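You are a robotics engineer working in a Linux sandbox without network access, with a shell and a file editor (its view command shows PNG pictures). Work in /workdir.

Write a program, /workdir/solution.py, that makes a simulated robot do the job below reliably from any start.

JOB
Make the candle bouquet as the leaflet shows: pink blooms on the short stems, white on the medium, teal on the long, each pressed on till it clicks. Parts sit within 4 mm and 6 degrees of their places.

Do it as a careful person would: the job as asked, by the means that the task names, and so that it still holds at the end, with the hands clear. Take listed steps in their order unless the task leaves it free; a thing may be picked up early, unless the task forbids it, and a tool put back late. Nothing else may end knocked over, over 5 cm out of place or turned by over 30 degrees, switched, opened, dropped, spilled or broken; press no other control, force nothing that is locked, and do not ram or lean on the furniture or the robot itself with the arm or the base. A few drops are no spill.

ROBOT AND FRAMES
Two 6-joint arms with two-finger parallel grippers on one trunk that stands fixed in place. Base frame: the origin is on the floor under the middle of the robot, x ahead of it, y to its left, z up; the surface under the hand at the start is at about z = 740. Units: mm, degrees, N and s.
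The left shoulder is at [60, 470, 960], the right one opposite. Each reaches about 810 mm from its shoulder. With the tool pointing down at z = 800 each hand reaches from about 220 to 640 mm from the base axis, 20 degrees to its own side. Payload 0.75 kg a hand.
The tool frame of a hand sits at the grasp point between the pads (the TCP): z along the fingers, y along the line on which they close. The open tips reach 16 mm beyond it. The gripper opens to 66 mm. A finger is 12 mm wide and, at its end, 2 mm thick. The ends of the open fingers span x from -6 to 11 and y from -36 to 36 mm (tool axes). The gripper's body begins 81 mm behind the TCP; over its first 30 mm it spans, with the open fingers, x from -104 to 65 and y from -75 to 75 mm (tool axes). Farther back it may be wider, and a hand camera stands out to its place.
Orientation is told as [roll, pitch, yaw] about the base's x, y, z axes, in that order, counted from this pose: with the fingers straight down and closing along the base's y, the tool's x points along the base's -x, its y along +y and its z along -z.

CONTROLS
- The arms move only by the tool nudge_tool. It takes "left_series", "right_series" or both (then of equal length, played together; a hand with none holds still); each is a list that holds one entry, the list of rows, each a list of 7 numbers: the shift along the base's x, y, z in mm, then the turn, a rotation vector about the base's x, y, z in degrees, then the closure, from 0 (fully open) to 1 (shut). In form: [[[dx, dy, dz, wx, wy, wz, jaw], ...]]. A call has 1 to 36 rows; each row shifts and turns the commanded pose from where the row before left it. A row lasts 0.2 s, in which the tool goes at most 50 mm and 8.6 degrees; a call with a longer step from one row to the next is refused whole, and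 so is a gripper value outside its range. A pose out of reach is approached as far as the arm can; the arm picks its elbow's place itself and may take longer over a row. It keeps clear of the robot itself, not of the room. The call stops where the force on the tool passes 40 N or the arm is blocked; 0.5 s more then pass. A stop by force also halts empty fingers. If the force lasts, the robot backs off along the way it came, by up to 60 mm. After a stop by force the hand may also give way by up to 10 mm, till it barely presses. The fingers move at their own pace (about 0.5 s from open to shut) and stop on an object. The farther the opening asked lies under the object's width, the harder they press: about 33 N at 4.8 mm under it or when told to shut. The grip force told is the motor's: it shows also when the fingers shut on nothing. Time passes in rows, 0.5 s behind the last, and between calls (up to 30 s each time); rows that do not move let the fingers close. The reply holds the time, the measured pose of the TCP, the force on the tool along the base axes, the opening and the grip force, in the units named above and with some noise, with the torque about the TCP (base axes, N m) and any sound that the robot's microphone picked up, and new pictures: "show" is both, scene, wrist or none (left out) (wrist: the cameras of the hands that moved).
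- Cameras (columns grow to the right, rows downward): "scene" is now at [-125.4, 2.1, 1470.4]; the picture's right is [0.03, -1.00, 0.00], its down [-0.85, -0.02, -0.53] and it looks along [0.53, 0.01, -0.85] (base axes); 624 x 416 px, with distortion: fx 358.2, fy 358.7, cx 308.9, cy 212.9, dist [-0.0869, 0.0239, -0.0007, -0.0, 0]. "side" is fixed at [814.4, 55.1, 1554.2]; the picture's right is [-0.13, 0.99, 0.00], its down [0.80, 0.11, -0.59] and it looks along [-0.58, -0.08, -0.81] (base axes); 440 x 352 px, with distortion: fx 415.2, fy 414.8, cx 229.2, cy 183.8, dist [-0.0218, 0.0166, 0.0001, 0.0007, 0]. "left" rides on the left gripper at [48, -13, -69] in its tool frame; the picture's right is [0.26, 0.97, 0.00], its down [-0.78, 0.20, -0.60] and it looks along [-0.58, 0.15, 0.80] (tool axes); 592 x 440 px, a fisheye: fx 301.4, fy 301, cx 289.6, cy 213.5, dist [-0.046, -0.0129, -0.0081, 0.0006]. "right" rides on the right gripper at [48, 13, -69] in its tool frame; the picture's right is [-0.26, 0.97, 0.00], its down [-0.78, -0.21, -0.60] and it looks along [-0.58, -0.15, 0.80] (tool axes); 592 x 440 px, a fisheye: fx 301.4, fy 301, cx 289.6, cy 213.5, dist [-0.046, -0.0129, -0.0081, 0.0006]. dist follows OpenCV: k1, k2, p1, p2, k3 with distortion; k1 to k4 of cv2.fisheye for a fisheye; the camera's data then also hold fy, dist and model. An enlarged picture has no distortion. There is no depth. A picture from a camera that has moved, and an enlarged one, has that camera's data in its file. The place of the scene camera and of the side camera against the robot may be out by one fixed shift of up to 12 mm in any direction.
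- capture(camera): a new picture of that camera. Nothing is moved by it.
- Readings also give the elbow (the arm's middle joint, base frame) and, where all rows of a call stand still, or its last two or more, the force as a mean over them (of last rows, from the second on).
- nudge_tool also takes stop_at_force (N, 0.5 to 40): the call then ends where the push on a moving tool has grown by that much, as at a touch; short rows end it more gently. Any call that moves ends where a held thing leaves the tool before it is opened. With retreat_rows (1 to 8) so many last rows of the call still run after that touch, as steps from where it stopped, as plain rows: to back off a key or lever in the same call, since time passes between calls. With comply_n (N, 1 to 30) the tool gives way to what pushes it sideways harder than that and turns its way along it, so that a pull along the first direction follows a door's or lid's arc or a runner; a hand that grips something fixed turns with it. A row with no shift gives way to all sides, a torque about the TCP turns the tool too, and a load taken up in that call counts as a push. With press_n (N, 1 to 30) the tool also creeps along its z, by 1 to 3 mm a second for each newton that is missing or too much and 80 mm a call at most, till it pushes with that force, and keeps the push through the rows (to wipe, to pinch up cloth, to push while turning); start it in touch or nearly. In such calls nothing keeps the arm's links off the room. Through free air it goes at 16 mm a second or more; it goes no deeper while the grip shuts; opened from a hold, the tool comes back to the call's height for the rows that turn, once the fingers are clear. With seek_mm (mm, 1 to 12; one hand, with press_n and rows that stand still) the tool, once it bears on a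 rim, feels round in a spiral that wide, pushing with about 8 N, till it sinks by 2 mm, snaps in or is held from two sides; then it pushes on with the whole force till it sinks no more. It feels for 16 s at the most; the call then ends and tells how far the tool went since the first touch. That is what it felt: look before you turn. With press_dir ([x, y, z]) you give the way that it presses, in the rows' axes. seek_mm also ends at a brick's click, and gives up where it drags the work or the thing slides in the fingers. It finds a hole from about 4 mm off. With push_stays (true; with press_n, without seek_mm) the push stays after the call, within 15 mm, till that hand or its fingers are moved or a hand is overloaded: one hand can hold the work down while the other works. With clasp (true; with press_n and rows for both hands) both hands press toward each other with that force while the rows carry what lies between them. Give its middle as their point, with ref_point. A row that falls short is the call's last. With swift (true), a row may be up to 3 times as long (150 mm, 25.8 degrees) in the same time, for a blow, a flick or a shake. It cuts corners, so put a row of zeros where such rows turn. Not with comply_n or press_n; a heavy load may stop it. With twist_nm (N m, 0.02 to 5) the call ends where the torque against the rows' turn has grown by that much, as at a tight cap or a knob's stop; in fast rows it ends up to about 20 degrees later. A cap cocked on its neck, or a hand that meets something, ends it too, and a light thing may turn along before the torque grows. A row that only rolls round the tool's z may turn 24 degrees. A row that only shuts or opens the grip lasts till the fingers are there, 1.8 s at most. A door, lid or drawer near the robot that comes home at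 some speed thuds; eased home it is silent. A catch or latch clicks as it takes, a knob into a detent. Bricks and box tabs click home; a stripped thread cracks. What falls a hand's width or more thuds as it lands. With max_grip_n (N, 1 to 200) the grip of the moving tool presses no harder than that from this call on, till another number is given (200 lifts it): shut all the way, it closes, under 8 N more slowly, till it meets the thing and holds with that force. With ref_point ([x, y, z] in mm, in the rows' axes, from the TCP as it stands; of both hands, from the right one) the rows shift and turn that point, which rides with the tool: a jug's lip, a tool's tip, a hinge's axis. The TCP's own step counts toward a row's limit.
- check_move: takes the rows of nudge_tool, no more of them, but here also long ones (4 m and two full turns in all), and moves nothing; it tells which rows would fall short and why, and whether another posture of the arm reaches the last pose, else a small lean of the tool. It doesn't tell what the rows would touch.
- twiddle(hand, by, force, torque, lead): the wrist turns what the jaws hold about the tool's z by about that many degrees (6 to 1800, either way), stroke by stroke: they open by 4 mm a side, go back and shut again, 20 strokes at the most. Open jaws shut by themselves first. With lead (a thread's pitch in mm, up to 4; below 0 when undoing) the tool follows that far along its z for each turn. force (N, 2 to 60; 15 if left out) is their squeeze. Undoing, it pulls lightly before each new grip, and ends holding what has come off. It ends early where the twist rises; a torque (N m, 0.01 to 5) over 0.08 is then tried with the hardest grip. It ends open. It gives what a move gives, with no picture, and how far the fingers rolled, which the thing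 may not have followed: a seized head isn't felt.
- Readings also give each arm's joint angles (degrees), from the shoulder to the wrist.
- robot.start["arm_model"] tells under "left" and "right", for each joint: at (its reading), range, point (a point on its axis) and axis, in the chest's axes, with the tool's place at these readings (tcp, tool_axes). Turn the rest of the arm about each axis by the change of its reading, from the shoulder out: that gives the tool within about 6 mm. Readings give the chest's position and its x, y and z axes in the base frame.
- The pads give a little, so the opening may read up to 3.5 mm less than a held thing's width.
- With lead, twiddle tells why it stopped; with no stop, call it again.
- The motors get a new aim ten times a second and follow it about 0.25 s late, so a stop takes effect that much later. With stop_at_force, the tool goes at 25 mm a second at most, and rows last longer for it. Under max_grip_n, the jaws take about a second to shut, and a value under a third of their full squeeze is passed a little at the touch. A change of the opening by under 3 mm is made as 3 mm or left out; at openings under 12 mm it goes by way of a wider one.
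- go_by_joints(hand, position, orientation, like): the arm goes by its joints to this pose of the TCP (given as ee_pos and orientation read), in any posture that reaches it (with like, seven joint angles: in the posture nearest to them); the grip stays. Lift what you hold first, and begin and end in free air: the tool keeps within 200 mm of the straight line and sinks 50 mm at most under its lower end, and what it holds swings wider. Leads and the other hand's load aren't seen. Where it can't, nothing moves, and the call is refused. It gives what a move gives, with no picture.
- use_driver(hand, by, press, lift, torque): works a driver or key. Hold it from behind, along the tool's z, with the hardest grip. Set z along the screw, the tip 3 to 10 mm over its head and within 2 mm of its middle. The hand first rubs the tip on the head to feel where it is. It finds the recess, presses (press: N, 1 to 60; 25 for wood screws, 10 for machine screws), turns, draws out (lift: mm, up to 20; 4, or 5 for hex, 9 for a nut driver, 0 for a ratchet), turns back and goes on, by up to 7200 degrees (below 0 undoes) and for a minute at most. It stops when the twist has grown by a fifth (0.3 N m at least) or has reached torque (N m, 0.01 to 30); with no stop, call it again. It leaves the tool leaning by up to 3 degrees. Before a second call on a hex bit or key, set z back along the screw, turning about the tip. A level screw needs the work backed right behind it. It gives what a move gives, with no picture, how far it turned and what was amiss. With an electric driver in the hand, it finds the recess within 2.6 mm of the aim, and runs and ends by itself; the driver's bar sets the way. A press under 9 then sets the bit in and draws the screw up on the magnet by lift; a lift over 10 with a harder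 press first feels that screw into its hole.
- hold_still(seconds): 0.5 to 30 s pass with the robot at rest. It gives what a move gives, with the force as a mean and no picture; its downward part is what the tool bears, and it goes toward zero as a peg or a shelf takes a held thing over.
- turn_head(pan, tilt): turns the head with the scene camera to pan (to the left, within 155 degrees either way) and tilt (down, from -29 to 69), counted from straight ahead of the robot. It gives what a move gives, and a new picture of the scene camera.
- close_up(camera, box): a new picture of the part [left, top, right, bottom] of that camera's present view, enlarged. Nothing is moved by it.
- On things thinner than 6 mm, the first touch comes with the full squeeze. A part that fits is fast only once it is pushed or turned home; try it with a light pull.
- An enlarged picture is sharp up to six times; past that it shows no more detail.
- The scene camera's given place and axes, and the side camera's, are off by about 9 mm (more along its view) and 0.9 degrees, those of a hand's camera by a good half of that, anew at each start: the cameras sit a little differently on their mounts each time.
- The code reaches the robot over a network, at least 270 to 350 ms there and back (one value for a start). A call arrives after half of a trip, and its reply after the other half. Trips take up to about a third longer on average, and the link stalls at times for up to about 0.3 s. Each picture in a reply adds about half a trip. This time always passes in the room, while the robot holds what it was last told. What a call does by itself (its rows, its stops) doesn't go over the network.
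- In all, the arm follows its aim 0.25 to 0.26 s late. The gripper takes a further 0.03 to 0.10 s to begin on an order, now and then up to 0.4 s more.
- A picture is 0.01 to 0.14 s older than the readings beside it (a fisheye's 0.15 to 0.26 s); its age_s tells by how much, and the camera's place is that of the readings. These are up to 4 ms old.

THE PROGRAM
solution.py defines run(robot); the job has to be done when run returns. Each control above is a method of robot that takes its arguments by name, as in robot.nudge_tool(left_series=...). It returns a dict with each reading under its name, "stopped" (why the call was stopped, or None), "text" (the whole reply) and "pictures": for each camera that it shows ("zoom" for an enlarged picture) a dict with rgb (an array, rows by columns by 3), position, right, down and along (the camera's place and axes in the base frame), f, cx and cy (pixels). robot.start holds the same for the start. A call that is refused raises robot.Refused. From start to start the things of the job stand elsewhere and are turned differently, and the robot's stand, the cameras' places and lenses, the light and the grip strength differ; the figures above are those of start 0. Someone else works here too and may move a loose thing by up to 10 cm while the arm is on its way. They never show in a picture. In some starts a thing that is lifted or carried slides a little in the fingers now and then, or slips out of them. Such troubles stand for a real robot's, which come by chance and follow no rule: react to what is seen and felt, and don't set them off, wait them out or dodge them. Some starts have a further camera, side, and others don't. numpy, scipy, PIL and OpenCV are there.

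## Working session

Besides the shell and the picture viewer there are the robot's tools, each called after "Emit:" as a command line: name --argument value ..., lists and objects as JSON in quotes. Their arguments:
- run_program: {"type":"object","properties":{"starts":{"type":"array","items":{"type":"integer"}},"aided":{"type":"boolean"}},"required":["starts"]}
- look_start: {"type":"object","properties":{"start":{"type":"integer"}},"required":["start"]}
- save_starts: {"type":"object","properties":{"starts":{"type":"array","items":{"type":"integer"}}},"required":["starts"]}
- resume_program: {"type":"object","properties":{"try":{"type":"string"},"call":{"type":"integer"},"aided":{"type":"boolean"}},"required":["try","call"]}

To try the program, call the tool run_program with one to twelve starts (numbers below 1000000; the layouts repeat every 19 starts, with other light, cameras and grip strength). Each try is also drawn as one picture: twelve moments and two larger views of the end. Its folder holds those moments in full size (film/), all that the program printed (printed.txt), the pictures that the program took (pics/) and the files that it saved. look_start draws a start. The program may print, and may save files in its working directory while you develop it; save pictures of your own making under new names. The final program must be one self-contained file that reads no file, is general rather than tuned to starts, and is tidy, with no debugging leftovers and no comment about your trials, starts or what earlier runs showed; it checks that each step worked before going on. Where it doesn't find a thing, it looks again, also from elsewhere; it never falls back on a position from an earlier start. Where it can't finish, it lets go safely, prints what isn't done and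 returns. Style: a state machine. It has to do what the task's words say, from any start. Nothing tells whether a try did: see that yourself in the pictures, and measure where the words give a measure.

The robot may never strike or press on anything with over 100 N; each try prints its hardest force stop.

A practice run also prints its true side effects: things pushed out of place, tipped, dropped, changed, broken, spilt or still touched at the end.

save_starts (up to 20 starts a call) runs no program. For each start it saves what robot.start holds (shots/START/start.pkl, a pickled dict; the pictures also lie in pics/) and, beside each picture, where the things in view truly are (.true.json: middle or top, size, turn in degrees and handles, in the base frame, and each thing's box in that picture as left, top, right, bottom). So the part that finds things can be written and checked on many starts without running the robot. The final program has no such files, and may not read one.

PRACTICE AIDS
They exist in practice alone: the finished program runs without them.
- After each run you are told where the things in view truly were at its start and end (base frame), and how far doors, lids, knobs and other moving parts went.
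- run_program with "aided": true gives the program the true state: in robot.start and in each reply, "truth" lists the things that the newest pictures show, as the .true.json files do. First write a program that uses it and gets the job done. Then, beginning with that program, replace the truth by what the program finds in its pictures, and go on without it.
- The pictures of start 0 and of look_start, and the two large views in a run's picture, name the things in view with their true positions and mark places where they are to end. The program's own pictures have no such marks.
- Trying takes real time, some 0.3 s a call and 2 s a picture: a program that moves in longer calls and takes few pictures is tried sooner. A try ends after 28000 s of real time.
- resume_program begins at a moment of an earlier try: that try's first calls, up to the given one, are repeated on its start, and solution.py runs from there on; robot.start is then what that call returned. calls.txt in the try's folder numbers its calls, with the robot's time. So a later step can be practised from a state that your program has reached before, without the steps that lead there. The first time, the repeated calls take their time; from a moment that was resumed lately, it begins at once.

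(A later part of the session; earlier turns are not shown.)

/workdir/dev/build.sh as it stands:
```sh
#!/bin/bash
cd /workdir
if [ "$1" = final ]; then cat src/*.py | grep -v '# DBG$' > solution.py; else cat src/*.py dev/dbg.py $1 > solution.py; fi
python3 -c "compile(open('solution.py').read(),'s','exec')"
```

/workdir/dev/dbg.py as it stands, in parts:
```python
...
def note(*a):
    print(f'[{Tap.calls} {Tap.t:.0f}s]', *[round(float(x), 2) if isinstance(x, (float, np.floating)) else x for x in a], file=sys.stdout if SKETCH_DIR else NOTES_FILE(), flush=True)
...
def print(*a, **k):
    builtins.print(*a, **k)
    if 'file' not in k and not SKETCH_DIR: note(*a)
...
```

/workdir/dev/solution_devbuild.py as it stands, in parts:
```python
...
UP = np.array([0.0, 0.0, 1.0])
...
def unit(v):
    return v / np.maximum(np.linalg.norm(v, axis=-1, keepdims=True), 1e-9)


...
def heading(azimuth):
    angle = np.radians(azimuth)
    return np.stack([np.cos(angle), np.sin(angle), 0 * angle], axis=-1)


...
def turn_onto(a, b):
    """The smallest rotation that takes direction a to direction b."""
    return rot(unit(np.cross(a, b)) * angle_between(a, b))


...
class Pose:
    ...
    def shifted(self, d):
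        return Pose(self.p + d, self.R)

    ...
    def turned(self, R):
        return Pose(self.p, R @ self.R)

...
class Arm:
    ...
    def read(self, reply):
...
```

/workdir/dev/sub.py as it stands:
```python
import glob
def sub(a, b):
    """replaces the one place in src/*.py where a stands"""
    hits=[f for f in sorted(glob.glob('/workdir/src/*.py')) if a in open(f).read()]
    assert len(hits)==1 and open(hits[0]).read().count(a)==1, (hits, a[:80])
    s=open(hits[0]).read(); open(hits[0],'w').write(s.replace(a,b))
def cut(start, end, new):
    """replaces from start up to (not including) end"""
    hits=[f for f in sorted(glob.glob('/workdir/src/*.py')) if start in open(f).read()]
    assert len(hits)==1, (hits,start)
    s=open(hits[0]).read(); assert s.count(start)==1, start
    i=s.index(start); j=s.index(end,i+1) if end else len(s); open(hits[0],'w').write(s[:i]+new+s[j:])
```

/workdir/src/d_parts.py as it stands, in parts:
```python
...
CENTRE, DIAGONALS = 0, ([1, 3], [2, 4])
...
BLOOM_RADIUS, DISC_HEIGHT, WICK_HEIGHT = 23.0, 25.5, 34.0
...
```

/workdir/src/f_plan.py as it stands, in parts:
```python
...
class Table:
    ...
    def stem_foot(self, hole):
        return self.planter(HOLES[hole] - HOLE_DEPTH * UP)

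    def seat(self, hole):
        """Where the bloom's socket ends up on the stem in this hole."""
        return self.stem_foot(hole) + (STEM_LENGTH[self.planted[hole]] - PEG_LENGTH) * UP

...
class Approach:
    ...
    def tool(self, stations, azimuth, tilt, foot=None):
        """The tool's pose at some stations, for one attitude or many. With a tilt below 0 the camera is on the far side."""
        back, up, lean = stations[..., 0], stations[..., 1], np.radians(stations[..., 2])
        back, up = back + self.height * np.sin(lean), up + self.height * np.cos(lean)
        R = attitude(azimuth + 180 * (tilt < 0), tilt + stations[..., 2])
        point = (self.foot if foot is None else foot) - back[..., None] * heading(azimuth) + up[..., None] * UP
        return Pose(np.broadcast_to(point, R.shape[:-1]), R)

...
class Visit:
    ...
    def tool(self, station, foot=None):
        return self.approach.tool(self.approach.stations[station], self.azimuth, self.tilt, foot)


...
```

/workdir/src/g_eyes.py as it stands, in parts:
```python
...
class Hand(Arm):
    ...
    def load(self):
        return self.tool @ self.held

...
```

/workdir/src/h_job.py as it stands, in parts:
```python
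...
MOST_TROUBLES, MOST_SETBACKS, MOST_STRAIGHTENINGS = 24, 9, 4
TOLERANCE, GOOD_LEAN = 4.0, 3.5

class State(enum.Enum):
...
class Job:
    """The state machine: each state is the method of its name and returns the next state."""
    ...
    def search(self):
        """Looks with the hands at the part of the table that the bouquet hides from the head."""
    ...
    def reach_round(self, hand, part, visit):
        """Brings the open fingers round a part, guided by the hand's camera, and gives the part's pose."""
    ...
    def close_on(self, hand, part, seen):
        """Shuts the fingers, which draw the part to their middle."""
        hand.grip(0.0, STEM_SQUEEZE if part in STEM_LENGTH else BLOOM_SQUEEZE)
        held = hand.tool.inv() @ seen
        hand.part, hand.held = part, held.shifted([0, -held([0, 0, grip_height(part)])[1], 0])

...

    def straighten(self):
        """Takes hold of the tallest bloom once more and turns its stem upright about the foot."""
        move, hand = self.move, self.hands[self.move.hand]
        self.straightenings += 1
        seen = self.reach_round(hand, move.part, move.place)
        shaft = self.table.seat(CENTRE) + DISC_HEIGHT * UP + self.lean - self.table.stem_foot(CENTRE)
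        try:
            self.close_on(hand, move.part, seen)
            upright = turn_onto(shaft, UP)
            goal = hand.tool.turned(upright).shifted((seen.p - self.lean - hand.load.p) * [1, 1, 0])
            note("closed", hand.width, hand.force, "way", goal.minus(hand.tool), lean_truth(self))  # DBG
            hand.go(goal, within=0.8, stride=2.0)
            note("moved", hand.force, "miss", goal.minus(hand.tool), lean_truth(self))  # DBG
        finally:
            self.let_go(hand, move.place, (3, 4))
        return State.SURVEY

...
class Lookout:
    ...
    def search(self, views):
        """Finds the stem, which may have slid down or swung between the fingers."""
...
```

```bash
cd /workdir && for s in 107 104 98 101; do echo "-- $s"; grep -E "\] (lean|FAKE|closed|moved|Trouble)" runs/048_start$s/notes.txt | sed 's/np.float64//g; s/TRUE//; s/  */ /g' | cut -c1-170; done | head -130
```

```text
-- 107
[466 817s] lean [ 0.68 -3.89 0. ] 3.95 ('', [0.0, -4.0, 148.0], 2, [403.0, 31.0])
[476 837s] closed 44.6 [-3.25 -5.58 0.7 ] way [-0.25 3.53 0. -1.31 -0.23 0. ] ('', [0.0, -3.0, 148.0], 1, [403.0, 31.0])
[479 841s] moved [-5.2 -8.2 0.5] miss [ 0.25 -0.17 -0.5 -0.01 0.07 -0.36] ('', [-1.0, 0.0, 148.0], 0, [403.0, 31.0])
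[490 852s] lean [ 2.85 -1.35 0. ] 3.15 ('', [2.0, -2.0, 148.0], 1, [403.0, 31.0])
[490 852s] FAKE [1.43 2.6 0. ]
[502 874s] closed 44.6 [0.66 0.38 2.45] way [-0.88 -3.06 0. 0.87 -0.48 0. ] ('', [2.0, -1.0, 148.0], 1, [403.0, 31.0])
[505 877s] moved [0.6 1.6 2.4] miss [ 0.62 0.24 -0.6 -0.13 -0.26 -0.04] ('', [1.0, -4.0, 149.0], 2, [403.0, 31.0])
[516 888s] lean [ 1.4 -3.75 0. ] 4.01 ('', [1.0, -4.0, 148.0], 2, [403.0, 31.0])
[524 906s] closed 44.6 [-1.43 -2.82 1.99] way [-2.15 4.39 0. -1.26 -0.47 0. ] ('', [2.0, -4.0, 148.0], 2, [403.0, 31.0])
[528 911s] moved [-4.6 -7.6 0.5] miss [-0.25 0.89 -0.5 0.38 0.06 0.03] ('', [-1.0, -1.0, 148.0], 0, [403.0, 31.0])
[539 922s] lean [ 2.26 -2.33 0. ] 3.24 ('', [2.0, -3.0, 148.0], 1, [403.0, 31.0])
[539 922s] FAKE [0.76 1.6 0. ]
[550 943s] closed 44.6 [0.48 0.64 2.54] way [-1.83 -0.7 0. 0.54 -0.26 -0. ] ('', [2.0, -3.0, 148.0], 2, [403.0, 31.0])
[554 948s] moved [ 7.1 10.9 -1.5] miss [-0.73 -0.3 -0.5 -0.05 0.14 -0.06] ('', [1.0, -4.0, 149.0], 2, [403.0, 31.0])
[565 959s] lean [ 0.23 -0.57 0. ] 0.61 ('', [0.0, -1.0, 148.0], 0, [403.0, 31.0])
[565 959s] FAKE [ 4.41 -0.17 0. ]
[575 979s] closed 44.6 [1.1 1.48 2.83] way [-5.39 1. 0. -0.06 -1.48 0. ] ('', [1.0, -1.0, 148.0], 1, [403.0, 31.0])
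[579 984s] moved [ 6.7 10. -2.1] miss [-0.39 1. -0.7 -0.03 0.1 -0.14] ('', [-4.0, -2.0, 148.0], 1, [403.0, 31.0])
[590 996s] lean [-3.93 -1.53 0. ] 4.21 ('', [-4.0, -2.0, 148.0], 2, [403.0, 31.0])
[602 1017s] closed 44.6 [-3.72 -6.34 0.16] way [ 4.29 1.22 0. -0.51 1.32 -0. ] ('', [-4.0, -1.0, 148.0], 2, [403.0, 31.0])
[605 1021s] moved [-4.1 -7.8 0. ] miss [ 0.39 0.32 0.4 -0.01 0.05 0.13] ('', [-1.0, 0.0, 148.0], 0, [403.0, 31.0])
[616 1032s] lean [-1.04 0.2 0. ] 1.06 ('', [-1.0, 0.0, 148.0], 0, [403.0, 31.0])
[616 1032s] FAKE [-0.1 -3.9 0. ]
[626 1052s] closed 44.6 [0.46 0.94 2.37] way [-0.65 4.54 0. -1.31 0.04 -0. ] ('', [-1.0, 0.0, 148.0], 0, [403.0, 31.0])
[630 1057s] moved [-2.1 -5.8 -0.2] miss [-1.35 0.44 -0.6 -0.11 0.22 0.02] ('', [0.0, 4.0, 148.0], 2, [403.0, 31.0])
[641 1069s] lean [0.19 3.66 0. ] 3.67 ('', [0.0, 3.0, 148.0], 1, [403.0, 31.0])
[653 1091s] closed 44.6 [-0.02 -0.45 2.57] way [ 0.18 -3.97 0. 1.23 -0.06 0. ] ('', [0.0, 4.0, 148.0], 2, [403.0, 31.0])
[657 1096s] moved [1. 3.4 4.1] miss [ 0.38 -0.07 -0.2 -0.2 -0.07 -0.32] ('', [0.0, 0.0, 148.0], 0, [403.0, 31.0])
[668 1107s] lean [2.28 2.28 0. ] 3.22 ('', [2.0, 2.0, 148.0], 1, [403.0, 31.0])
[668 1107s] FAKE [-1.68 0.89 0. ]
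[679 1128s] closed 44.6 [ 5.62 8.3 -0.2 ] way [ 2.03 -1.17 0. 0.3 0.57 0. ] ('', [1.0, 2.0, 148.0], 1, [403.0, 31.0])
[682 1132s] moved [-5.7 -7.1 -0.5] miss [ 0.53 0.13 0.2 -0.09 -0.2 -0.04] ('', [3.0, 1.0, 148.0], 1, [403.0, 31.0])
[693 1143s] lean [3.69 1.58 0. ] 4.01 ('', [3.0, 1.0, 148.0], 2, [403.0, 31.0])
[703 1163s] closed 44.6 [0.88 0.71 3.34] way [-4.11 -1.22 0. 0.53 -1.24 -0. ] ('', [4.0, 1.0, 148.0], 2, [403.0, 31.0])
[705 1165s] moved [ 6.5 10.8 -0.9] miss [-0.21 0.68 -0.2 0.18 -0.27 -0.17] ('', [0.0, -1.0, 148.0], 0, [403.0, 31.0])
[716 1176s] lean [ 2.22 -0.95 0. ] 2.42 ('', [2.0, -1.0, 148.0], 1, [403.0, 31.0])
-- 104
[442 781s] lean [-3.79 -0.95 0. ] 3.91 ('', [-3.0, -1.0, 148.0], 1, [402.0, -4.0])
[454 803s] closed 44.2 [-2.96 -5.11 0.58] way [ 4.93 -0.23 0. -0.32 1.27 -0. ] ('', [-4.0, 0.0, 148.0], 2, [402.0, -4.0])
[456 806s] moved [-3.3 -3.9 1.9] miss [ 0.73 0.07 0.5 0.19 -0.19 0.19] ('', [0.0, 0.0, 148.0], 1, [402.0, -4.0])
[467 816s] lean [-1.47 3.72 0. ] 4.0 ('', [-1.0, 3.0, 148.0], 2, [402.0, -4.0])
[477 836s] closed 44.1 [ 0.15 -0.45 2.24] way [ 1.3 -3.55 0. 1.25 0.49 -0. ] ('', [0.0, 3.0, 148.0], 1, [402.0, -4.0])
[479 838s] moved [ 4.5 8.4 -3.7] miss [-0.2 0.25 -0.7 0.27 -0.33 -0.13] ('', [1.0, 0.0, 149.0], 0, [402.0, -4.0])
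[490 849s] lean [1.57 2.36 0. ] 2.83 ('', [2.0, 2.0, 148.0], 1, [402.0, -4.0])
[490 849s] FAKE [0.15 6.31 0. ]
[501 870s] closed 44.1 [-2.71 -4.21 1.39] way [-0.43 -6.01 0. 2.12 -0.05 -0. ] ('', [2.0, 2.0, 148.0], 1, [402.0, -4.0])
[504 874s] moved [ 5.7 8.4 -1.8] miss [ 0.37 0.39 -0.2 -0.18 -0.18 0.4 ] ('', [2.0, -5.0, 148.0], 2, [402.0, -4.0])
[515 885s] lean [ 1.17 -4.24 0. ] 4.4 ('', [2.0, -4.0, 148.0], 2, [402.0, -4.0])
[527 907s] closed 44.2 [-3.05 -4.58 0.69] way [ 0.45 2.58 0. -1.43 -0.39 0. ] ('', [0.0, -2.0, 148.0], 1, [402.0, -4.0])
[529 909s] moved [-4.1 -6.6 0.2] miss [ 0.25 0.38 0.1 -0.26 -0.11 0.24] ('', [0.0, 0.0, 148.0], 0, [402.0, -4.0])
[540 920s] lean [-0.68 4. 0. ] 4.06 ('', [0.0, 3.0, 148.0], 2, [402.0, -4.0])
[552 942s] closed 44.0 [-2.55 -4.47 0.78] way [ 0.42 -3.73 0. 1.34 0.23 -0. ] ('', [1.0, 4.0, 149.0], 2, [402.0, -4.0])
[556 947s] moved [-3.5 -6.4 0. ] miss [ 0.12 0.17 0.8 0.36 -0.18 0.14] ('', [1.0, 0.0, 148.0], 1, [402.0, -4.0])
[567 958s] lean [-1.08 3.93 0. ] 4.08 ('', [0.0, 3.0, 148.0], 2, [402.0, -4.0])
[577 977s] closed 44.1 [ 0.2 -0.39 3.6 ] way [ 1.01 -3.87 0. 1.32 0.36 0. ] ('', [-1.0, 3.0, 148.0], 2, [402.0, -4.0])
[579 979s] moved [ 4.9 8.4 -2.7] miss [-0.09 0.03 -0.3 -0.02 -0.01 0.35] ('', [1.0, 0.0, 148.0], 0, [402.0, -4.0])
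[590 990s] lean [-1.1 3.04 0. ] 3.23 ('', [0.0, 2.0, 148.0], 1, [402.0, -4.0])
[590 990s] FAKE [-2.6 6.96 0. ]
[600 1010s] closed 44.1 [0.51 0.35 3.37] way [ 2.31 -6.66 0. 2.34 0.87 -0. ] ('', [-1.0, 2.0, 148.0], 1, [402.0, -4.0])
[602 1012s] moved [ 4.5 8. -2.4] miss [ 0.31 -0.16 -1.4 0.04 0.02 0.3 ] ('', [2.0, -4.0, 149.0], 1, [402.0, -4.0])
[613 1023s] lean [ 1.1 -4.08 0. ] 4.22 ('', [2.0, -4.0, 148.0], 2, [402.0, -4.0])
[623 1043s] closed 44.1 [-3.21 -5.4 1.36] way [-0.88 3.85 0. -1.37 -0.37 0. ] ('', [2.0, -4.0, 148.0], 1, [402.0, -4.0])
[626 1047s] moved [-3.4 -4.7 0.2] miss [-0.28 0.35 -0.2 0.2 0.01 -0.12] ('', [1.0, -1.0, 148.0], 0, [402.0, -4.0])
[637 1058s] lean [-2.64 2.3 0. ] 3.5 ('', [-2.0, 2.0, 148.0], 1, [402.0, -4.0])
[637 1058s] FAKE [1.54 2.7 0. ]
[647 1077s] closed 44.1 [-0.95 -1.22 2.29] way [-2.46 -1.72 0. 0.91 -0.52 0. ] ('', [-1.0, 1.0, 148.0], 1, [402.0, -4.0])
[650 1080s] moved [0.8 2. 4.1] miss [ 0.14 -0.22 0. -0.11 0.31 -0.03] ('', [-3.0, 0.0, 148.0], 2, [402.0, -4.0])
[661 1092s] lean [-4.27 -1.05 0. ] 4.39 ('', [-3.0, -1.0, 148.0], 2, [402.0, -4.0])
[671 1111s] closed 44.1 [0.1 1.2 3.4] way [ 4.07 1.25 0. -0.35 1.43 0. ] ('', [-3.0, -1.0, 148.0], 2, [402.0, -4.0])
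[673 1114s] moved [-3.7 -6.2 0.2] miss [-0.03 0.05 -0.2 0.33 0. 0.12] ('', [0.0, 0.0, 148.0], 0, [402.0, -4.0])
[684 1125s] lean [-0.15 3.7 0. ] 3.71 ('', [0.0, 3.0, 148.0], 1, [402.0, -4.0])
[694 1145s] closed 44.1 [0.33 1.07 2.41] way [-0.28 -3.25 0. 1.24 0.05 0. ] ('', [0.0, 3.0, 148.0], 2, [402.0, -4.0])
[697 1148s] moved [ 4.3 8.3 -2.1] miss [ 0.12 -0.15 -0.6 -0.1 0.13 -0.19] ('', [1.0, 0.0, 149.0], 0, [402.0, -4.0])
[708 1160s] lean [-2.48 1.58 0. ] 2.94 ('', [-2.0, 1.0, 148.0], 1, [402.0, -4.0])
[708 1160s] FAKE [-1.54 -2.51 0. ]
[718 1179s] closed 44.2 [-0.45 -0.47 2.63] way [ 1.07 3.01 0. -0.84 0.52 -0. ] ('', [-1.0, 1.0, 148.0], 1, [402.0, -4.0])
[722 1184s] moved [0.2 1.3 4.1] miss [-0.43 0.11 0.1 0.12 0.07 -0.37] ('', [0.0, 4.0, 148.0], 2, [402.0, -4.0])
[733 1196s] lean [-2.87 1.95 0. ] 3.47 ('', [-2.0, 1.0, 148.0], 1, [402.0, -4.0])
[733 1196s] FAKE [-6.83 0.55 0. ]
[743 1216s] closed 44.1 [-0.34 -0.42 2.74] way [ 6.33 -0.03 0. 0.19 2.29 -0. ] ('', [-2.0, 1.0, 148.0], 1, [402.0, -4.0])
[745 1218s] moved [-3.3 -6. -1.4] miss [-0.37 0.07 0.4 0.24 -0.03 0.22] ('', [4.0, 1.0, 148.0], 2, [402.0, -4.0])
[756 1229s] lean [3.49 1.94 0. ] 4.0 ('', [4.0, 1.0, 148.0], 2, [402.0, -4.0])
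[767 1250s] closed 44.1 [-3.49 -5.65 0.5 ] way [-4.91 -0.46 0. 0.65 -1.17 0. ] ('', [5.0, 0.0, 148.0], 2, [402.0, -4.0])
[771 1255s] moved [-0.4 -1.9 4.7] miss [-0.61 0.24 0.3 0.06 0.2 -0.55] ('', [1.0, -1.0, 148.0], 1, [402.0, -4.0])
[782 1267s] lean [ 0.61 -3.96 0. ] 4.01 ('', [1.0, -4.0, 148.0], 2, [402.0, -4.0])
[795 1290s] closed 44.2 [-2.99 -5.6 0.85] way [-0.04 3.38 0. -1.33 -0.2 0. ] ('', [1.0, -3.0, 148.0], 1, [402.0, -4.0])
[798 1294s] moved [-3.6 -7.2 0.7] miss [-0.24 0.18 0.3 0. 0.11 0.18] ('', [1.0, 0.0, 148.0], 0, [402.0, -4.0])
[809 1306s] lean [-2.29 1.96 0. ] 3.02 ('', [-2.0, 1.0, 148.0], 1, [402.0, -4.0])
-- 98
[454 792s] lean [3.18 1.65 0. ] 3.58 ('', [3.0, 2.0, 148.0], 1, [452.0, 28.0])
[464 811s] closed 44.5 [ 1.92 -1.55 3.65] way [-2.6 -1.21 0. 0.55 -1.07 -0. ] ('', [2.0, 1.0, 148.0], 1, [452.0, 28.0])
[468 816s] moved [-3.9 5.3 0.9] miss [ 0.7 -0.41 -0.2 -0.1 0.11 0.12] ('', [-1.0, 0.0, 148.0], 0, [452.0, 28.0])
[479 826s] lean [ 0.33 -3.03 0. ] 3.04 ('', [0.0, -3.0, 148.0], 1, [452.0, 28.0])
[479 826s] FAKE [-1.09 0.93 0. ]
[489 845s] closed 44.5 [-5.55 6.33 0.16] way [ 1.63 -0.53 0. 0.31 0.37 -0. ] ('', [0.0, -3.0, 148.0], 1, [452.0, 28.0])
[492 848s] moved [-6.2 6.8 0. ] miss [ 0.33 0.07 0.4 -0.21 -0.11 -0.05] ('', [1.0, -4.0, 148.0], 2, [452.0, 28.0])
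[503 859s] lean [ 1.18 -3.56 0. ] 3.76 ('', [1.0, -3.0, 148.0], 1, [452.0, 28.0])
[513 877s] closed 44.5 [ 0.28 -0.11 3.72] way [-0.59 4.01 0. -1.2 -0.4 -0. ] ('', [0.0, -4.0, 148.0], 2, [452.0, 28.0])
[516 880s] moved [ 8.1 -9.3 -2. ] miss [-0.19 0.41 -0.5 0.14 -0.36 -0.01] ('', [0.0, 0.0, 148.0], 0, [452.0, 28.0])
[527 891s] lean [ 0.37 -3.15 0. ] 3.17 ('', [0.0, -3.0, 148.0], 1, [452.0, 28.0])
[527 891s] FAKE [-1.13 0.77 0. ]
[537 910s] closed 44.5 [-0.75 0.66 2.73] way [ 1.38 -0.58 0. 0.26 0.38 0. ] ('', [0.0, -3.0, 148.0], 1, [452.0, 28.0])
[539 912s] moved [-6.2 6.3 -0.8] miss [ 0.28 0.12 -0.1 -0.01 0.08 0.05] ('', [1.0, -4.0, 148.0], 2, [452.0, 28.0])
[550 922s] lean [ 0.27 -3.65 0. ] 3.66 ('', [0.0, -3.0, 148.0], 1, [452.0, 28.0])
[561 942s] closed 44.5 [ 0.05 0.12 -1.07] way [-0.71 3.32 0. -1.23 -0.09 0. ] ('', [1.0, -3.0, 148.0], 1, [452.0, 28.0])
[563 944s] moved [ 7.8 -8.2 0.2] miss [-0.31 0.32 -0.2 0.06 0.02 0.03] ('', [0.0, 0.0, 149.0], 0, [452.0, 28.0])
[574 954s] lean [ 0.66 -2.77 0. ] 2.85 ('', [0.0, -3.0, 148.0], 1, [452.0, 28.0])
[574 954s] FAKE [ 4.84 -2.37 0. ]
[582 970s] closed 44.5 [ 1.1 -0.84 2.74] way [-4.87 2.34 0. -0.8 -1.63 0. ] ('', [0.0, -2.0, 148.0], 1, [452.0, 28.0])
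[585 974s] moved [ 3.9 -3.2 -2.3] miss [-0.37 0.14 -0.4 0.03 0.12 0.2 ] ('', [-4.0, 0.0, 149.0], 2, [452.0, 28.0])
[596 984s] lean [-3.43 -0.52 0. ] 3.47 ('', [-4.0, 0.0, 148.0], 1, [452.0, 28.0])
[596 984s] FAKE [-2.49 -4.62 0. ]
[606 1002s] closed 44.5 [-0.66 1. 2.58] way [ 3.02 5.01 0. -1.55 0.84 -0. ] ('', [-3.0, -1.0, 148.0], 1, [452.0, 28.0])
[609 1006s] moved [-4.3 5.6 0.1] miss [ 0.52 0.41 -0.6 0.3 -0.17 -0.11] ('', [-1.0, 4.0, 149.0], 2, [452.0, 28.0])
[620 1016s] lean [-0.9 3.36 0. ] 3.48 ('', [-1.0, 3.0, 148.0], 1, [452.0, 28.0])
[620 1016s] FAKE [-4.86 1.97 0. ]
[630 1034s] closed 44.5 [-4.91 5.55 0.77] way [ 5.2 -1.71 0. 0.66 1.63 0. ] ('', [-1.0, 3.0, 148.0], 1, [452.0, 28.0])
[633 1038s] moved [-4.3 3.6 3.6] miss [ 0.7 -0.31 0. -0.09 -0.19 -0.23] ('', [3.0, 1.0, 148.0], 1, [452.0, 28.0])
[644 1048s] lean [3.47 0.83 0. ] 3.57 ('', [3.0, 1.0, 148.0], 1, [452.0, 28.0])
[656 1070s] closed 44.5 [ 1.89 -2.05 -0.61] way [-2.74 -0.29 0. 0.28 -1.16 0. ] ('', [3.0, 0.0, 149.0], 1, [452.0, 28.0])
[659 1073s] moved [ 7.8 -8.1 -0.7] miss [-0.34 0.41 0.2 -0.03 0.07 -0.17] ('', [0.0, -1.0, 148.0], 0, [452.0, 28.0])
[670 1083s] lean [ 1.62 -1.58 0. ] 2.26 ('', [1.0, -1.0, 148.0], 1, [452.0, 28.0])
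-- 101
[502 852s] lean [ 1.3 -1.61 0. ] 2.07 ('', [2.0, -1.0, 148.0], 1, [359.0, -81.0])
[502 852s] FAKE [-0.12 2.34 0. ]
[512 871s] closed 44.5 [ 2.12 -4.37 5.19] way [-0.51 -2.68 0. 0.79 0.04 0. ] ('', [3.0, -1.0, 148.0], 1, [359.0, -81.0])
[516 876s] moved [-4.9 10.1 -0.2] miss [-0.01 -0.78 -0.5 -0.09 0. 0.02] ('', [2.0, -3.0, 148.0], 2, [359.0, -81.0])
[527 887s] lean [ 1.92 -3.73 0. ] 4.2 ('', [2.0, -3.0, 148.0], 2, [359.0, -81.0])
[538 908s] closed 44.5 [-5.82 11.21 -0.57] way [-2.57 3.39 0. -1.25 -0.64 0. ] ('', [3.0, -3.0, 148.0], 2, [359.0, -81.0])
```

```bash
cd /workdir && cat > /tmp/ed.py <<'E'
exec(open('/workdir/dev/sub.py').read())
cut('''    def straighten(self):''','''            note("closed"''','''    def straighten(self):
        """Takes the tallest bloom again and turns its stem upright. A little way on, the hole's rim levers the foot to the middle."""
        move, hand = self.move, self.hands[self.move.hand]
        self.straightenings += 1
        seen = self.reach_round(hand, move.part, move.place)
        shaft = self.table.seat(CENTRE) + DISC_HEIGHT * UP + self.lean - self.table.stem_foot(CENTRE)
        aim = seen.p - self.lean - PAST_UPRIGHT * unit(self.lean)
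        try:
            self.close_on(hand, move.part, seen)
            goal = hand.tool.turned(turn_onto(shaft, UP)).shifted((aim - hand.load.p) * [1, 1, 0])
''')
sub('''TOLERANCE, GOOD_LEAN = 4.0, 3.5''','''TOLERANCE, GOOD_LEAN, PAST_UPRIGHT = 4.0, 3.5, 1.8''')
E
python3 /tmp/ed.py; cat > dev/inject3.py <<'E'
_inspect, _past = Job.inspect, PAST_UPRIGHT
_rng = np.random.default_rng(6)
def inspect(self):
    global PAST_UPRIGHT
    state = _inspect(self); PAST_UPRIGHT = _past
    self.fakes = getattr(self, 'fakes', 0)
    if state is State.DONE and self.fakes < 7:
        self.fakes += 1; self.straightenings = -1; PAST_UPRIGHT = 0.0
        self.lean = self.lean - 4.8 * heading(_rng.uniform(0, 360))
        note('FAKE', self.lean)
        return State.STRAIGHTEN
    return state
Job.inspect = inspect
E
sed -i "s/^    state = _inspect(self); PAST/    state = _inspect(self); PAST/" dev/inject3.py
cat > dev/straight.py <<'E'
import sys,glob,re,numpy as np
for d in sorted(glob.glob(f'/workdir/runs/{sys.argv[1]}_start*')):
    out=[];fake=False;prev=None;held=''
    for l in open(d+'/notes.txt'):
        if '] FAKE' in l: fake=True
        if '] moved' in l: held=re.search(r"'TRUE', \[(.*?), (.*?),",l); held=held and '%.0f,%.0f'%tuple(map(float,held.groups()))
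        if 'Trouble' in l: out.append(l.strip())
        m=re.search(r'\] lean \[\s*(\S+)\s+(\S+)\s+\S+\s*\] (\S+)',l)
        if m:
            v=[float(x) for x in m.groups()]
            if prev is None: out.append('first %.1f'%v[2])
            elif not fake: out.append('(%.1f,%.1f)>[%s]>(%.1f,%.1f)=%.1f'%(prev[0],prev[1],held,*v))
            prev=v;fake=False
    print(d[-8:],' '.join(out))
E
python3 dev/straight.py 048; dev/build.sh dev/inject3.py
```

```text
start101 first 2.1 (1.9,-3.7)>[0,1]>(1.2,-3.6)=3.8 (1.2,-3.6)>[1,0]>(-1.1,3.6)=3.8 (-1.1,3.6)>[1,1]>(3.1,-1.1)=3.3 (1.0,-3.7)>[1,1]>(3.8,1.6)=4.2 (3.8,1.6)>[1,1]>(2.9,-0.8)=3.0 (-4.0,-1.0)>[0,0]>(1.0,3.1)=3.3 (-2.3,3.4)>[1,0]>(3.1,-1.3)=3.4 (4.0,1.7)>[1,0]>(3.0,-1.3)=3.3
start104 first 3.9 (-3.8,-0.9)>[0,0]>(-1.5,3.7)=4.0 (-1.5,3.7)>[1,0]>(1.6,2.4)=2.8 (1.2,-4.2)>[0,0]>(-0.7,4.0)=4.1 (-0.7,4.0)>[1,0]>(-1.1,3.9)=4.1 (-1.1,3.9)>[1,0]>(-1.1,3.0)=3.2 (1.1,-4.1)>[1,-1]>(-2.6,2.3)=3.5 (-4.3,-1.1)>[0,0]>(-0.1,3.7)=3.7 (-0.1,3.7)>[1,0]>(-2.5,1.6)=2.9 (3.5,1.9)>[1,-1]>(0.6,-4.0)=4.0 (0.6,-4.0)>[1,0]>(-2.3,2.0)=3.0
start107 first 4.0 (0.7,-3.9)>[-1,0]>(2.9,-1.4)=3.1 (1.4,-3.8)>[-1,-1]>(2.3,-2.3)=3.2 (-3.9,-1.5)>[-1,0]>(-1.0,0.2)=1.1 (0.2,3.7)>[0,0]>(2.3,2.3)=3.2 (3.7,1.6)>[0,-1]>(2.2,-0.9)=2.4
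_start98 first 3.6 (3.2,1.6)>[-1,0]>(0.3,-3.0)=3.0 (1.2,-3.6)>[0,0]>(0.4,-3.1)=3.2 (0.3,-3.6)>[0,0]>(0.7,-2.8)=2.9 (3.5,0.8)>[0,-1]>(1.6,-1.6)=2.3
```

Emit:
run_program --starts '[104,101,89,82]' --aided true

```text
start 104: the program ran to its end; ended at 1365 s after 843 calls; force stops 0; side effects: none; picture: runs/049_start104/film.png
truly, at the start (base frame, mm): planter block middle [403.0, -5.0, 770.0], turned -7.0 degrees; short stem middle [360.0, 160.0, 792.0], turned -90.0 degrees; short stem middle [405.0, 160.0, 792.0], turned -90.0 degrees; medium stem middle [449.0, 160.0, 807.0], turned -90.0 degrees; medium stem middle [496.0, 161.0, 807.0], turned -90.0 degrees; long stem middle [542.0, 159.0, 822.0], turned -90.0 degrees; pink bloom candle middle [325.0, -294.0, 753.0], turned -165.0 degrees; pink bloom candle middle [423.0, -210.0, 753.0], turned -55.0 degrees; white bloom candle middle [558.0, -89.0, 753.0], turned 80.0 degrees; white bloom candle middle [568.0, -181.0, 753.0], turned 89.0 degrees; teal bloom candle middle [435.0, -303.0, 753.0], turned 113.0 degrees
truly, at the end (base frame, mm): planter block middle [403.0, -5.0, 770.0], turned -7.0 degrees; short stem middle [364.0, -37.0, 807.0], turned -100.0 degrees; short stem middle [443.0, 28.0, 807.0], turned -89.0 degrees; medium stem middle [371.0, 34.0, 822.0], turned -97.0 degrees; medium stem middle [434.0, -44.0, 822.0], turned -109.0 degrees; long stem middle [403.0, -6.0, 837.0], turned -93.0 degrees; pink bloom candle middle [442.0, 29.0, 858.0], turned -178.0 degrees; pink bloom candle middle [365.0, -38.0, 858.0], turned -28.0 degrees; white bloom candle middle [371.0, 32.0, 888.0], turned 86.0 degrees; white bloom candle middle [432.0, -44.0, 888.0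], turned 139.0 degrees; teal bloom candle middle [404.0, -7.0, 918.0], turned 166.0 degrees
The bouquet is finished. Its top is 1.9 mm off the middle.
The bouquet is finished. Its top is 3.4 mm off the middle.
The bouquet is finished. Its top is 2.1 mm off the middle.
The bouquet is finished. Its top is 3.2 mm off the middle.
The bouquet is finished. Its top is 2.2 mm off the middle.
The bouquet is finished. Its top is 2.6 mm off the middle.
The bouquet is finished. Its top is 3.0 mm off the middle.
The bouquet is finished. Its top is 2.6 mm off the middle.
cpu 106 calls 843 time 1359.5

start 101: the program ran to its end; ended at 1332 s after 832 calls; force stops 0; side effects: none; picture: runs/049_start101/film.png
truly, at the start (base frame, mm): planter block middle [360.0, -80.0, 770.0], turned -90.0 degrees; short stem middle [260.0, 110.0, 792.0], turned -90.0 degrees; short stem middle [305.0, 110.0, 792.0], turned -90.0 degrees; medium stem middle [349.0, 110.0, 807.0], turned -90.0 degrees; medium stem middle [396.0, 111.0, 807.0], turned -90.0 degrees; long stem middle [442.0, 109.0, 822.0], turned -90.0 degrees; pink bloom candle middle [269.0, -193.0, 753.0], turned 39.0 degrees; pink bloom candle middle [310.0, -293.0, 753.0], turned 16.0 degrees; white bloom candle middle [480.0, -72.0, 753.0], turned 104.0 degrees; white bloom candle middle [405.0, -374.0, 753.0], turned -26.0 degrees; teal bloom candle middle [388.0, 29.0, 753.0], turned -80.0 degrees; bouquet leaflet middle [665.0, -59.0, 873.0], turned -90.0 degrees
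truly, at the end (base frame, mm): planter block middle [361.0, -79.0, 770.0], turned -90.0 degrees; short stem middle [396.0, -42.0, 807.0], turned 171.0 degrees; short stem middle [325.0, -115.0, 807.0], turned -120.0 degrees; medium stem middle [323.0, -44.0, 822.0], turned -77.0 degrees; medium stem middle [398.0, -113.0, 822.0], turned -70.0 degrees; long stem middle [360.0, -80.0, 837.0], turned -86.0 degrees; pink bloom candle middle [396.0, -42.0, 858.0], turned -33.0 degrees; pink bloom candle middle [326.0, -116.0, 858.0], turned -29.0 degrees; white bloom candle middle [399.0, -112.0, 888.0], turned 18.0 degrees; white bloom candle middle [322.0, -45.0, 888.0], turned 24.0 degrees; teal bloom candle middle [360.0, -82.0, 918.0], turned -55.0 degrees
Trouble: the teal part isn't where it was seen
The bouquet is finished. Its top is 2.9 mm off the middle.
The bouquet is finished. Its top is 3.2 mm off the middle.
The bouquet is finished. Its top is 0.3 mm off the middle.
The bouquet is finished. Its top is 2.1 mm off the middle.
The bouquet is finished. Its top is 2.4 mm off the middle.
The bouquet is finished. Its top is 2.5 mm off the middle.
The bouquet is finished. Its top is 3.3 mm off the middle.
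The bouquet is finished. Its top is 3.3 mm off the middle.
cpu 110 calls 832 time 1327.0

start 89: the program ran to its end; ended at 1298 s after 811 calls; force stops 0; side effects: none; picture: runs/049_start89/film.png
truly, at the start (base frame, mm): planter block middle [495.0, -103.0, 770.0], turned 26.0 degrees; short stem middle [360.0, 110.0, 792.0], turned -90.0 degrees; short stem middle [405.0, 110.0, 792.0], turned -90.0 degrees; medium stem middle [449.0, 110.0, 807.0], turned -90.0 degrees; medium stem middle [496.0, 111.0, 807.0], turned -90.0 degrees; long stem middle [542.0, 109.0, 822.0], turned -90.0 degrees; pink bloom candle middle [356.0, -279.0, 753.0], turned -89.0 degrees; pink bloom candle middle [551.0, -267.0, 753.0], turned -165.0 degrees; white bloom candle middle [475.0, -273.0, 753.0], turned 68.0 degrees; white bloom candle middle [322.0, -387.0, 753.0], turned 128.0 degrees; teal bloom candle middle [451.0, -371.0, 753.0], turned 109.0 degrees; bouquet leaflet middle [732.0, -126.0, 873.0], turned -85.0 degrees
truly, at the end (base frame, mm): planter block middle [495.0, -103.0, 770.0], turned 26.0 degrees; short stem middle [446.0, -86.0, 807.0], turned -71.0 degrees; short stem middle [542.0, -119.0, 807.0], turned -102.0 degrees; medium stem middle [479.0, -151.0, 822.0], turned -56.0 degrees; medium stem middle [512.0, -55.0, 822.0], turned -76.0 degrees; long stem middle [496.0, -103.0, 837.0], turned -81.0 degrees; pink bloom candle middle [444.0, -87.0, 858.0], turned -20.0 degrees; pink bloom candle middle [541.0, -119.0, 858.0], turned -114.0 degrees; white bloom candle middle [514.0, -55.0, 888.0], turned 110.0 degrees; white bloom candle middle [479.0, -151.0, 888.0], turned 169.0 degrees; teal bloom candle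 middle [498.0, -103.0, 918.0], turned 155.0 degrees
Trouble: the white part isn't seen ahead of the fingers
The bouquet is finished. Its top is 3.3 mm off the middle.
The bouquet is finished. Its top is 3.5 mm off the middle.
The bouquet is finished. Its top is 3.3 mm off the middle.
The bouquet is finished. Its top is 3.3 mm off the middle.
The bouquet is finished. Its top is 2.8 mm off the middle.
The bouquet is finished. Its top is 3.4 mm off the middle.
The bouquet is finished. Its top is 3.1 mm off the middle.
The bouquet is finished. Its top is 3.5 mm off the middle.
cpu 102 calls 811 time 1292.6

start 82: the program ran to its end; ended at 1357 s after 795 calls; force stops 0; side effects: none; picture: runs/049_start82/film.png
truly, at the start (base frame, mm): planter block middle [360.0, -80.0, 770.0], turned -90.0 degrees; short stem middle [260.0, 110.0, 792.0], turned -90.0 degrees; short stem middle [305.0, 110.0, 792.0], turned -90.0 degrees; medium stem middle [349.0, 110.0, 807.0], turned -90.0 degrees; medium stem middle [396.0, 111.0, 807.0], turned -90.0 degrees; long stem middle [442.0, 109.0, 822.0], turned -90.0 degrees; pink bloom candle middle [269.0, -193.0, 753.0], turned 39.0 degrees; pink bloom candle middle [310.0, -293.0, 753.0], turned 16.0 degrees; white bloom candle middle [480.0, -72.0, 753.0], turned 104.0 degrees; white bloom candle middle [405.0, -374.0, 753.0], turned -26.0 degrees; teal bloom candle middle [388.0, 29.0, 753.0], turned -80.0 degrees; bouquet leaflet middle [665.0, -59.0, 873.0], turned -90.0 degrees
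truly, at the end (base frame, mm): planter block middle [360.0, -80.0, 770.0], turned -90.0 degrees; short stem middle [397.0, -44.0, 807.0], turned 180.0 degrees; short stem middle [323.0, -117.0, 807.0], turned -53.0 degrees; medium stem middle [323.0, -45.0, 822.0], turned -76.0 degrees; medium stem middle [395.0, -116.0, 822.0], turned -73.0 degrees; long stem middle [361.0, -81.0, 837.0], turned -83.0 degrees; pink bloom candle middle [322.0, -117.0, 858.0], turned -40.0 degrees; pink bloom candle middle [398.0, -44.0, 858.0], turned -22.0 degrees; white bloom candle middle [393.0, -116.0, 888.0], turned 24.0 degrees; white bloom candle middle [322.0, -46.0, 888.0], turned 24.0 degrees; teal bloom candle middle [362.0, -83.0, 918.0], turned -69.0 degrees
The bouquet is finished. Its top is 3.0 mm off the middle.
The bouquet is finished. Its top is 3.4 mm off the middle.
The bouquet is finished. Its top is 1.7 mm off the middle.
The bouquet is finished. Its top is 3.2 mm off the middle.
The bouquet is finished. Its top is 3.2 mm off the middle.
The bouquet is finished. Its top is 2.6 mm off the middle.
The bouquet is finished. Its top is 2.0 mm off the middle.
The bouquet is finished. Its top is 3.5 mm off the middle.
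cpu 107 calls 795 time 1352.0
```

```bash
cd /workdir && python3 dev/straight.py 049; grep -n -B14 -A3 "Trouble" runs/049_start89/notes.txt | cut -c1-190
```

```text
start101 [434 766s] Trouble: the teal part isn't where it was seen first 3.6 (-0.1,3.6)>[-1,-1]>(-2.7,1.2)=2.9 (-2.1,3.4)>[1,-1]>(3.5,1.3)=3.8 (3.5,1.3)>[0,0]>(-0.3,0.1)=0.3 (-1.4,3.7)>[2,-2]>(3.5,-1.1)=3.6 (3.5,-1.1)>[-1,1]>(-0.7,2.0)=2.1 (-3.2,-2.1)>[0,0]>(-3.0,1.4)=3.3
start104 first 3.9 (-2.4,3.1)>[1,0]>(-3.5,-1.6)=3.8 (-3.5,-1.6)>[1,2]>(0.7,-1.8)=1.9 (-3.9,-1.0)>[1,1]>(0.1,3.4)=3.4 (-1.9,3.7)>[1,-1]>(-1.4,-1.6)=2.1 (-2.6,3.0)>[1,0]>(-3.2,0.3)=3.2 (-2.8,2.6)>[0,0]>(-0.5,3.8)=3.8 (-0.5,3.8)>[0,-1]>(1.6,1.6)=2.2 (-3.7,-0.9)>[1,1]>(-2.6,1.3)=3.0 (-1.9,-2.9)>[1,2]>(0.5,-2.6)=2.6
_start82 first 4.0 (-2.3,3.3)>[3,-2]>(3.0,-0.2)=3.0 (-4.1,-2.1)>[1,1]>(0.8,-3.4)=3.5 (-2.9,3.3)>[1,-1]>(0.9,-1.4)=1.7 (-2.1,3.8)>[1,-1]>(2.3,2.2)=3.2 (-2.5,-3.1)>[2,0]>(1.9,0.1)=2.0 (0.7,-3.7)>[0,1]>(1.1,-3.3)=3.5
_start89 [332 604s] Trouble: the white part isn't seen ahead of the fingers first 3.7 (-3.6,0.6)>[1,1]>(-3.1,1.1)=3.2 (-3.6,-1.0)>[1,1]>(-2.5,-2.4)=3.5 (-2.2,3.1)>[-1,0]>(-2.7,2.0)=3.3 (-2.5,3.1)>[0,-1]>(-3.3,-0.4)=3.3 (-3.1,2.5)>[1,1]>(-2.8,0.6)=2.8 (-2.2,-3.2)>[2,2]>(3.5,-0.4)=3.5
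322-[316 576s]    reply nudge_tool None snap
323-[316 576s] press 16.0 [-0.83  0.16 -1.43 -0.21  0.06  0.17] [-0.33 -0.51 17.24] snap
324-[321 583s] bloom [-2.02 -0.27  0.89 -0.28  3.29 -0.  ] 71 0.96 [0.7  0.37 0.43 0.6  0.59 1.  ]
325-[321 583s] seated [ 0.41 -0.52  0.3 ]
326-[321 583s] == SURVEY
327-[323 588s] planter [-0.01  0.    0.01  0.02 -0.01 -0.  ] 176 0.92
328-[325 588s] survey planter [ 495.86 -101.22] 26.3 rack [363.8 113. ] 0 leaflet (array([ 639., -128.]), 3) [('w', 322, -384), ('t', 452, -370)]
329-[326 588s]    errors [('pl', [1, 2]), ('lo', [3, 4]), ('wh', [0, 3]), ('te', [1, 1])]
330-[326 588s] == PLAN
331-[326 588s] move white right ('loose', 0) 3 35.0 -26.83 22.38 0.96
332-[326 588s] == FETCH
333-[329 600s] bloom [-4.63  3.8   4.53  2.13  4.49 -0.  ] 70 0.96 [0.77 0.7  0.72 0.98 0.96 1.  ]
334-[329 600s] station 0 seen [ 313.55 -389.23  739.43] planned [ 322. -384.  740.] miss [-8.6  -4.1  -4.67  3.32  4.75  0.25] trim [ 0.33 -2.1   1.46]
335-[329 600s] station 1 seen [ 313.55 -389.23  739.43] planned [ 322. -384.  740.] miss [  9.25 -13.13 -44.67   3.32   4.75   0.25] trim [ 0.33 -2.1   1.46]
336:[332 604s] Trouble: the white part isn't seen ahead of the fingers
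337-[332 604s] == RECOVER
338-[335 609s] == SURVEY
339-[337 615s] planter [ 0.01 -0.   -0.    0.02 -0.01 -0.  ] 176 0.92
```

```bash
cd /workdir && sed -n 339,346p runs/049_start89/notes.txt | cut -c1-170; dev/build.sh final && python3 dev/lint.py && cp solution.py dev/solution_final_v11.py && rm -rf dev/src_v11 && cp -r src dev/src_v11 && diff dev/solution_final_v10.py solution.py
```

```text
[337 615s] planter [ 0.01 -0.   -0.    0.02 -0.01 -0.  ] 176 0.92
[339 615s] survey planter [ 495.88 -101.23] 26.3 rack [363.8 113. ] 0 leaflet (array([ 639., -128.]), 3) [('w', 368, -404), ('t', 452, -370)]
[340 615s]    errors [('pl', [1, 2]), ('lo', [3, 4]), ('wh', [0, 3]), ('te', [1, 1])]
[340 615s] == PLAN
[340 615s] move white right ('loose', 0) 3 35.0 -22.91 22.38 0.85
[340 615s] == FETCH
[343 627s] bloom [-1.49  1.72  2.43  0.85 -0.27 -0.  ] 71 0.96 [0.92 0.7  0.69 1.04 1.04 1.  ]
[343 627s] station 0 seen [ 361.18 -408.39  740.56] planned [ 368. -404.  740.] miss [-4.34 -2.5  -0.04  1.23 -0.09 -0.07] trim [ 1.06 -2.17  0.97]
unused def prepare 1481
unused def survey 1557
unused def inspect 1578
unused def fetch 1678
unused def plant 1706
unused def crown 1744
unused def straighten 1794
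unused def set_down 1809
unused def give_up 1859
1956 lines; longest 139 over140 0
547c547
< DIAGONALS = ([1, 3], [2, 4])
---
> CENTRE, DIAGONALS = 0, ([1, 3], [2, 4])
555a556
> FAR_RIM = (6.15, 26.0)  # radius and height
584a586,592
> def rim_outlines(eye):
>     """The far half of that middle's rim. From a distance the near half shows as two edges that are easily mixed up."""
>     rim, radial = ring(*FAR_RIM, 64)
>     far = radial @ unit(eye * [1, 1, 0]) < 0.25
>     return [Outline(rim[far], radial[far], "gold")]
> 
> 
1042c1050
<     return [("short", diagonal), ("pink", diagonal), ("medium", crossing), ("white", crossing), ("long", [0]), ("teal", [0])]
---
>     return [("short", diagonal), ("pink", diagonal), ("medium", crossing), ("white", crossing), ("long", [CENTRE]), ("teal", [CENTRE])]
1237,1238c1245,1248
<         self.finger_views.append(View(self.robot.capture(camera=self.name)["pictures"][self.name], Optics()).within(self.pose))
<         first, (fit, sure) = self.finger_views[0], fit_fingers(self.finger_views)
---
>         first, view = self.finger_views[0], View(self.robot.capture(camera=self.name)["pictures"][self.name], Optics())
>         view.cam = first.cam
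>         self.finger_views.append(view)
>         fit, sure = fit_fingers(self.finger_views)
1349a1360,1366
> def see_lean(view, seat):
>     """How far the top of a seated bloom is from straight over this seat; None if it isn't seen."""
>     guess, _ = best_shift([view], rim_outlines, [Pose(seat)], shift_grid(7, 0.5), gap=0.8)
>     fit = fit_bloom(view, rim_outlines, guess, [3, 3, 0.01, 0.01, 0.01, 0.01])
>     return fit.pose.p - seat if fit.share > 0.6 else None
> 
> 
1383c1400,1401
< MOST_TROUBLES, MOST_SETBACKS = 24, 9
---
> MOST_TROUBLES, MOST_SETBACKS, MOST_STRAIGHTENINGS = 24, 9, 4
> TOLERANCE, GOOD_LEAN, PAST_UPRIGHT = 4.0, 3.5, 1.8
1396a1415
>     STRAIGHTEN = enum.auto()
1409c1428
<         self.prepared, self.troubles = False, 0
---
>         self.prepared, self.troubles, self.lean, self.straightenings = False, 0, None, 0
1560,1562c1579,1581
<         """Looks whether each bloom that the head can see still sits on its stem."""
<         table = self.table
<         view = self.head.zoom(around(table.planter.p, 80, 40, 140))
---
>         """Looks whether each bloom that the head can see still sits on its stem, and how far the tallest leans in its loose hole."""
>         table, seen = self.table, self.find_planter_again()
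>         view = self.head.zoom(around(table.planter.p, 80, 40, 140)).within(seen @ table.planter.inv())
1569c1588,1595
<         print("The bouquet is finished.")
---
>         self.lean = see_lean(view, table.seat(CENTRE))
>         if self.lean is None:
>             raise Trouble("the tallest bloom isn't seen near its place")
>         offset = np.linalg.norm(self.lean)
>         if offset > GOOD_LEAN and self.move.hole == CENTRE and self.straightenings < MOST_STRAIGHTENINGS:
>             return State.STRAIGHTEN
>         print("The bouquet is finished." if offset < TOLERANCE else "Not done: setting the long stem upright.", end=" ")
>         print(f"Its top is {offset:.1f} mm off the middle.")
1618,1620c1644,1646
<     def fetch(self):
<         move, hand = self.move, self.hands[self.move.hand]
<         part, visit, stem = move.part, move.pick, move.part in STEM_LENGTH
---
>     def reach_round(self, hand, part, visit):
>         """Brings the open fingers round a part, guided by the hand's camera, and gives the part's pose."""
>         stem = part in STEM_LENGTH
1623c1649
<         seen = spot_racked_stem(hand, self.table, move.source[1]) if stem else see_bloom(hand, part, visit.approach.foot, 36)
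---
>         seen = spot_racked_stem(hand, self.table, visit.approach.but[1]) if stem else see_bloom(hand, part, visit.approach.foot, 36)
1628c1654
<             goal = hand.eased(visit.tool(station, seen.p), visit.azimuth, self.table.solids(move.source))
---
>             goal = hand.eased(visit.tool(station, seen.p), visit.azimuth, self.table.solids(visit.approach.but))
1631c1657
<                 break
---
>                 return seen
1644,1646c1670,1674
<         else:
<             raise Trouble(f"the fingers don't come to rest round the {part} part")
<         hand.grip(0.0, STEM_SQUEEZE if stem else BLOOM_SQUEEZE)
---
>         raise Trouble(f"the fingers don't come to rest round the {part} part")
> 
>     def close_on(self, hand, part, seen):
>         """Shuts the fingers, which draw the part to their middle."""
>         hand.grip(0.0, STEM_SQUEEZE if part in STEM_LENGTH else BLOOM_SQUEEZE)
1648a1677,1681
> 
>     def fetch(self):
>         move, hand = self.move, self.hands[self.move.hand]
>         part, visit, stem = move.part, move.pick, move.part in STEM_LENGTH
>         self.close_on(hand, part, self.reach_round(hand, part, visit))
1759a1793,1807
> 
>     def straighten(self):
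>         """Takes the tallest bloom again and turns its stem upright. A little way on, the hole's rim levers the foot to the middle."""
>         move, hand = self.move, self.hands[self.move.hand]
>         self.straightenings += 1
>         seen = self.reach_round(hand, move.part, move.place)
>         shaft = self.table.seat(CENTRE) + DISC_HEIGHT * UP + self.lean - self.table.stem_foot(CENTRE)
>         aim = seen.p - self.lean - PAST_UPRIGHT * unit(self.lean)
>         try:
>             self.close_on(hand, move.part, seen)
>             goal = hand.tool.turned(turn_onto(shaft, UP)).shifted((aim - hand.load.p) * [1, 1, 0])
>             hand.go(goal, within=0.8, stride=2.0)
>         finally:
>             self.let_go(hand, move.place, (3, 4))
>         return State.SURVEY
```

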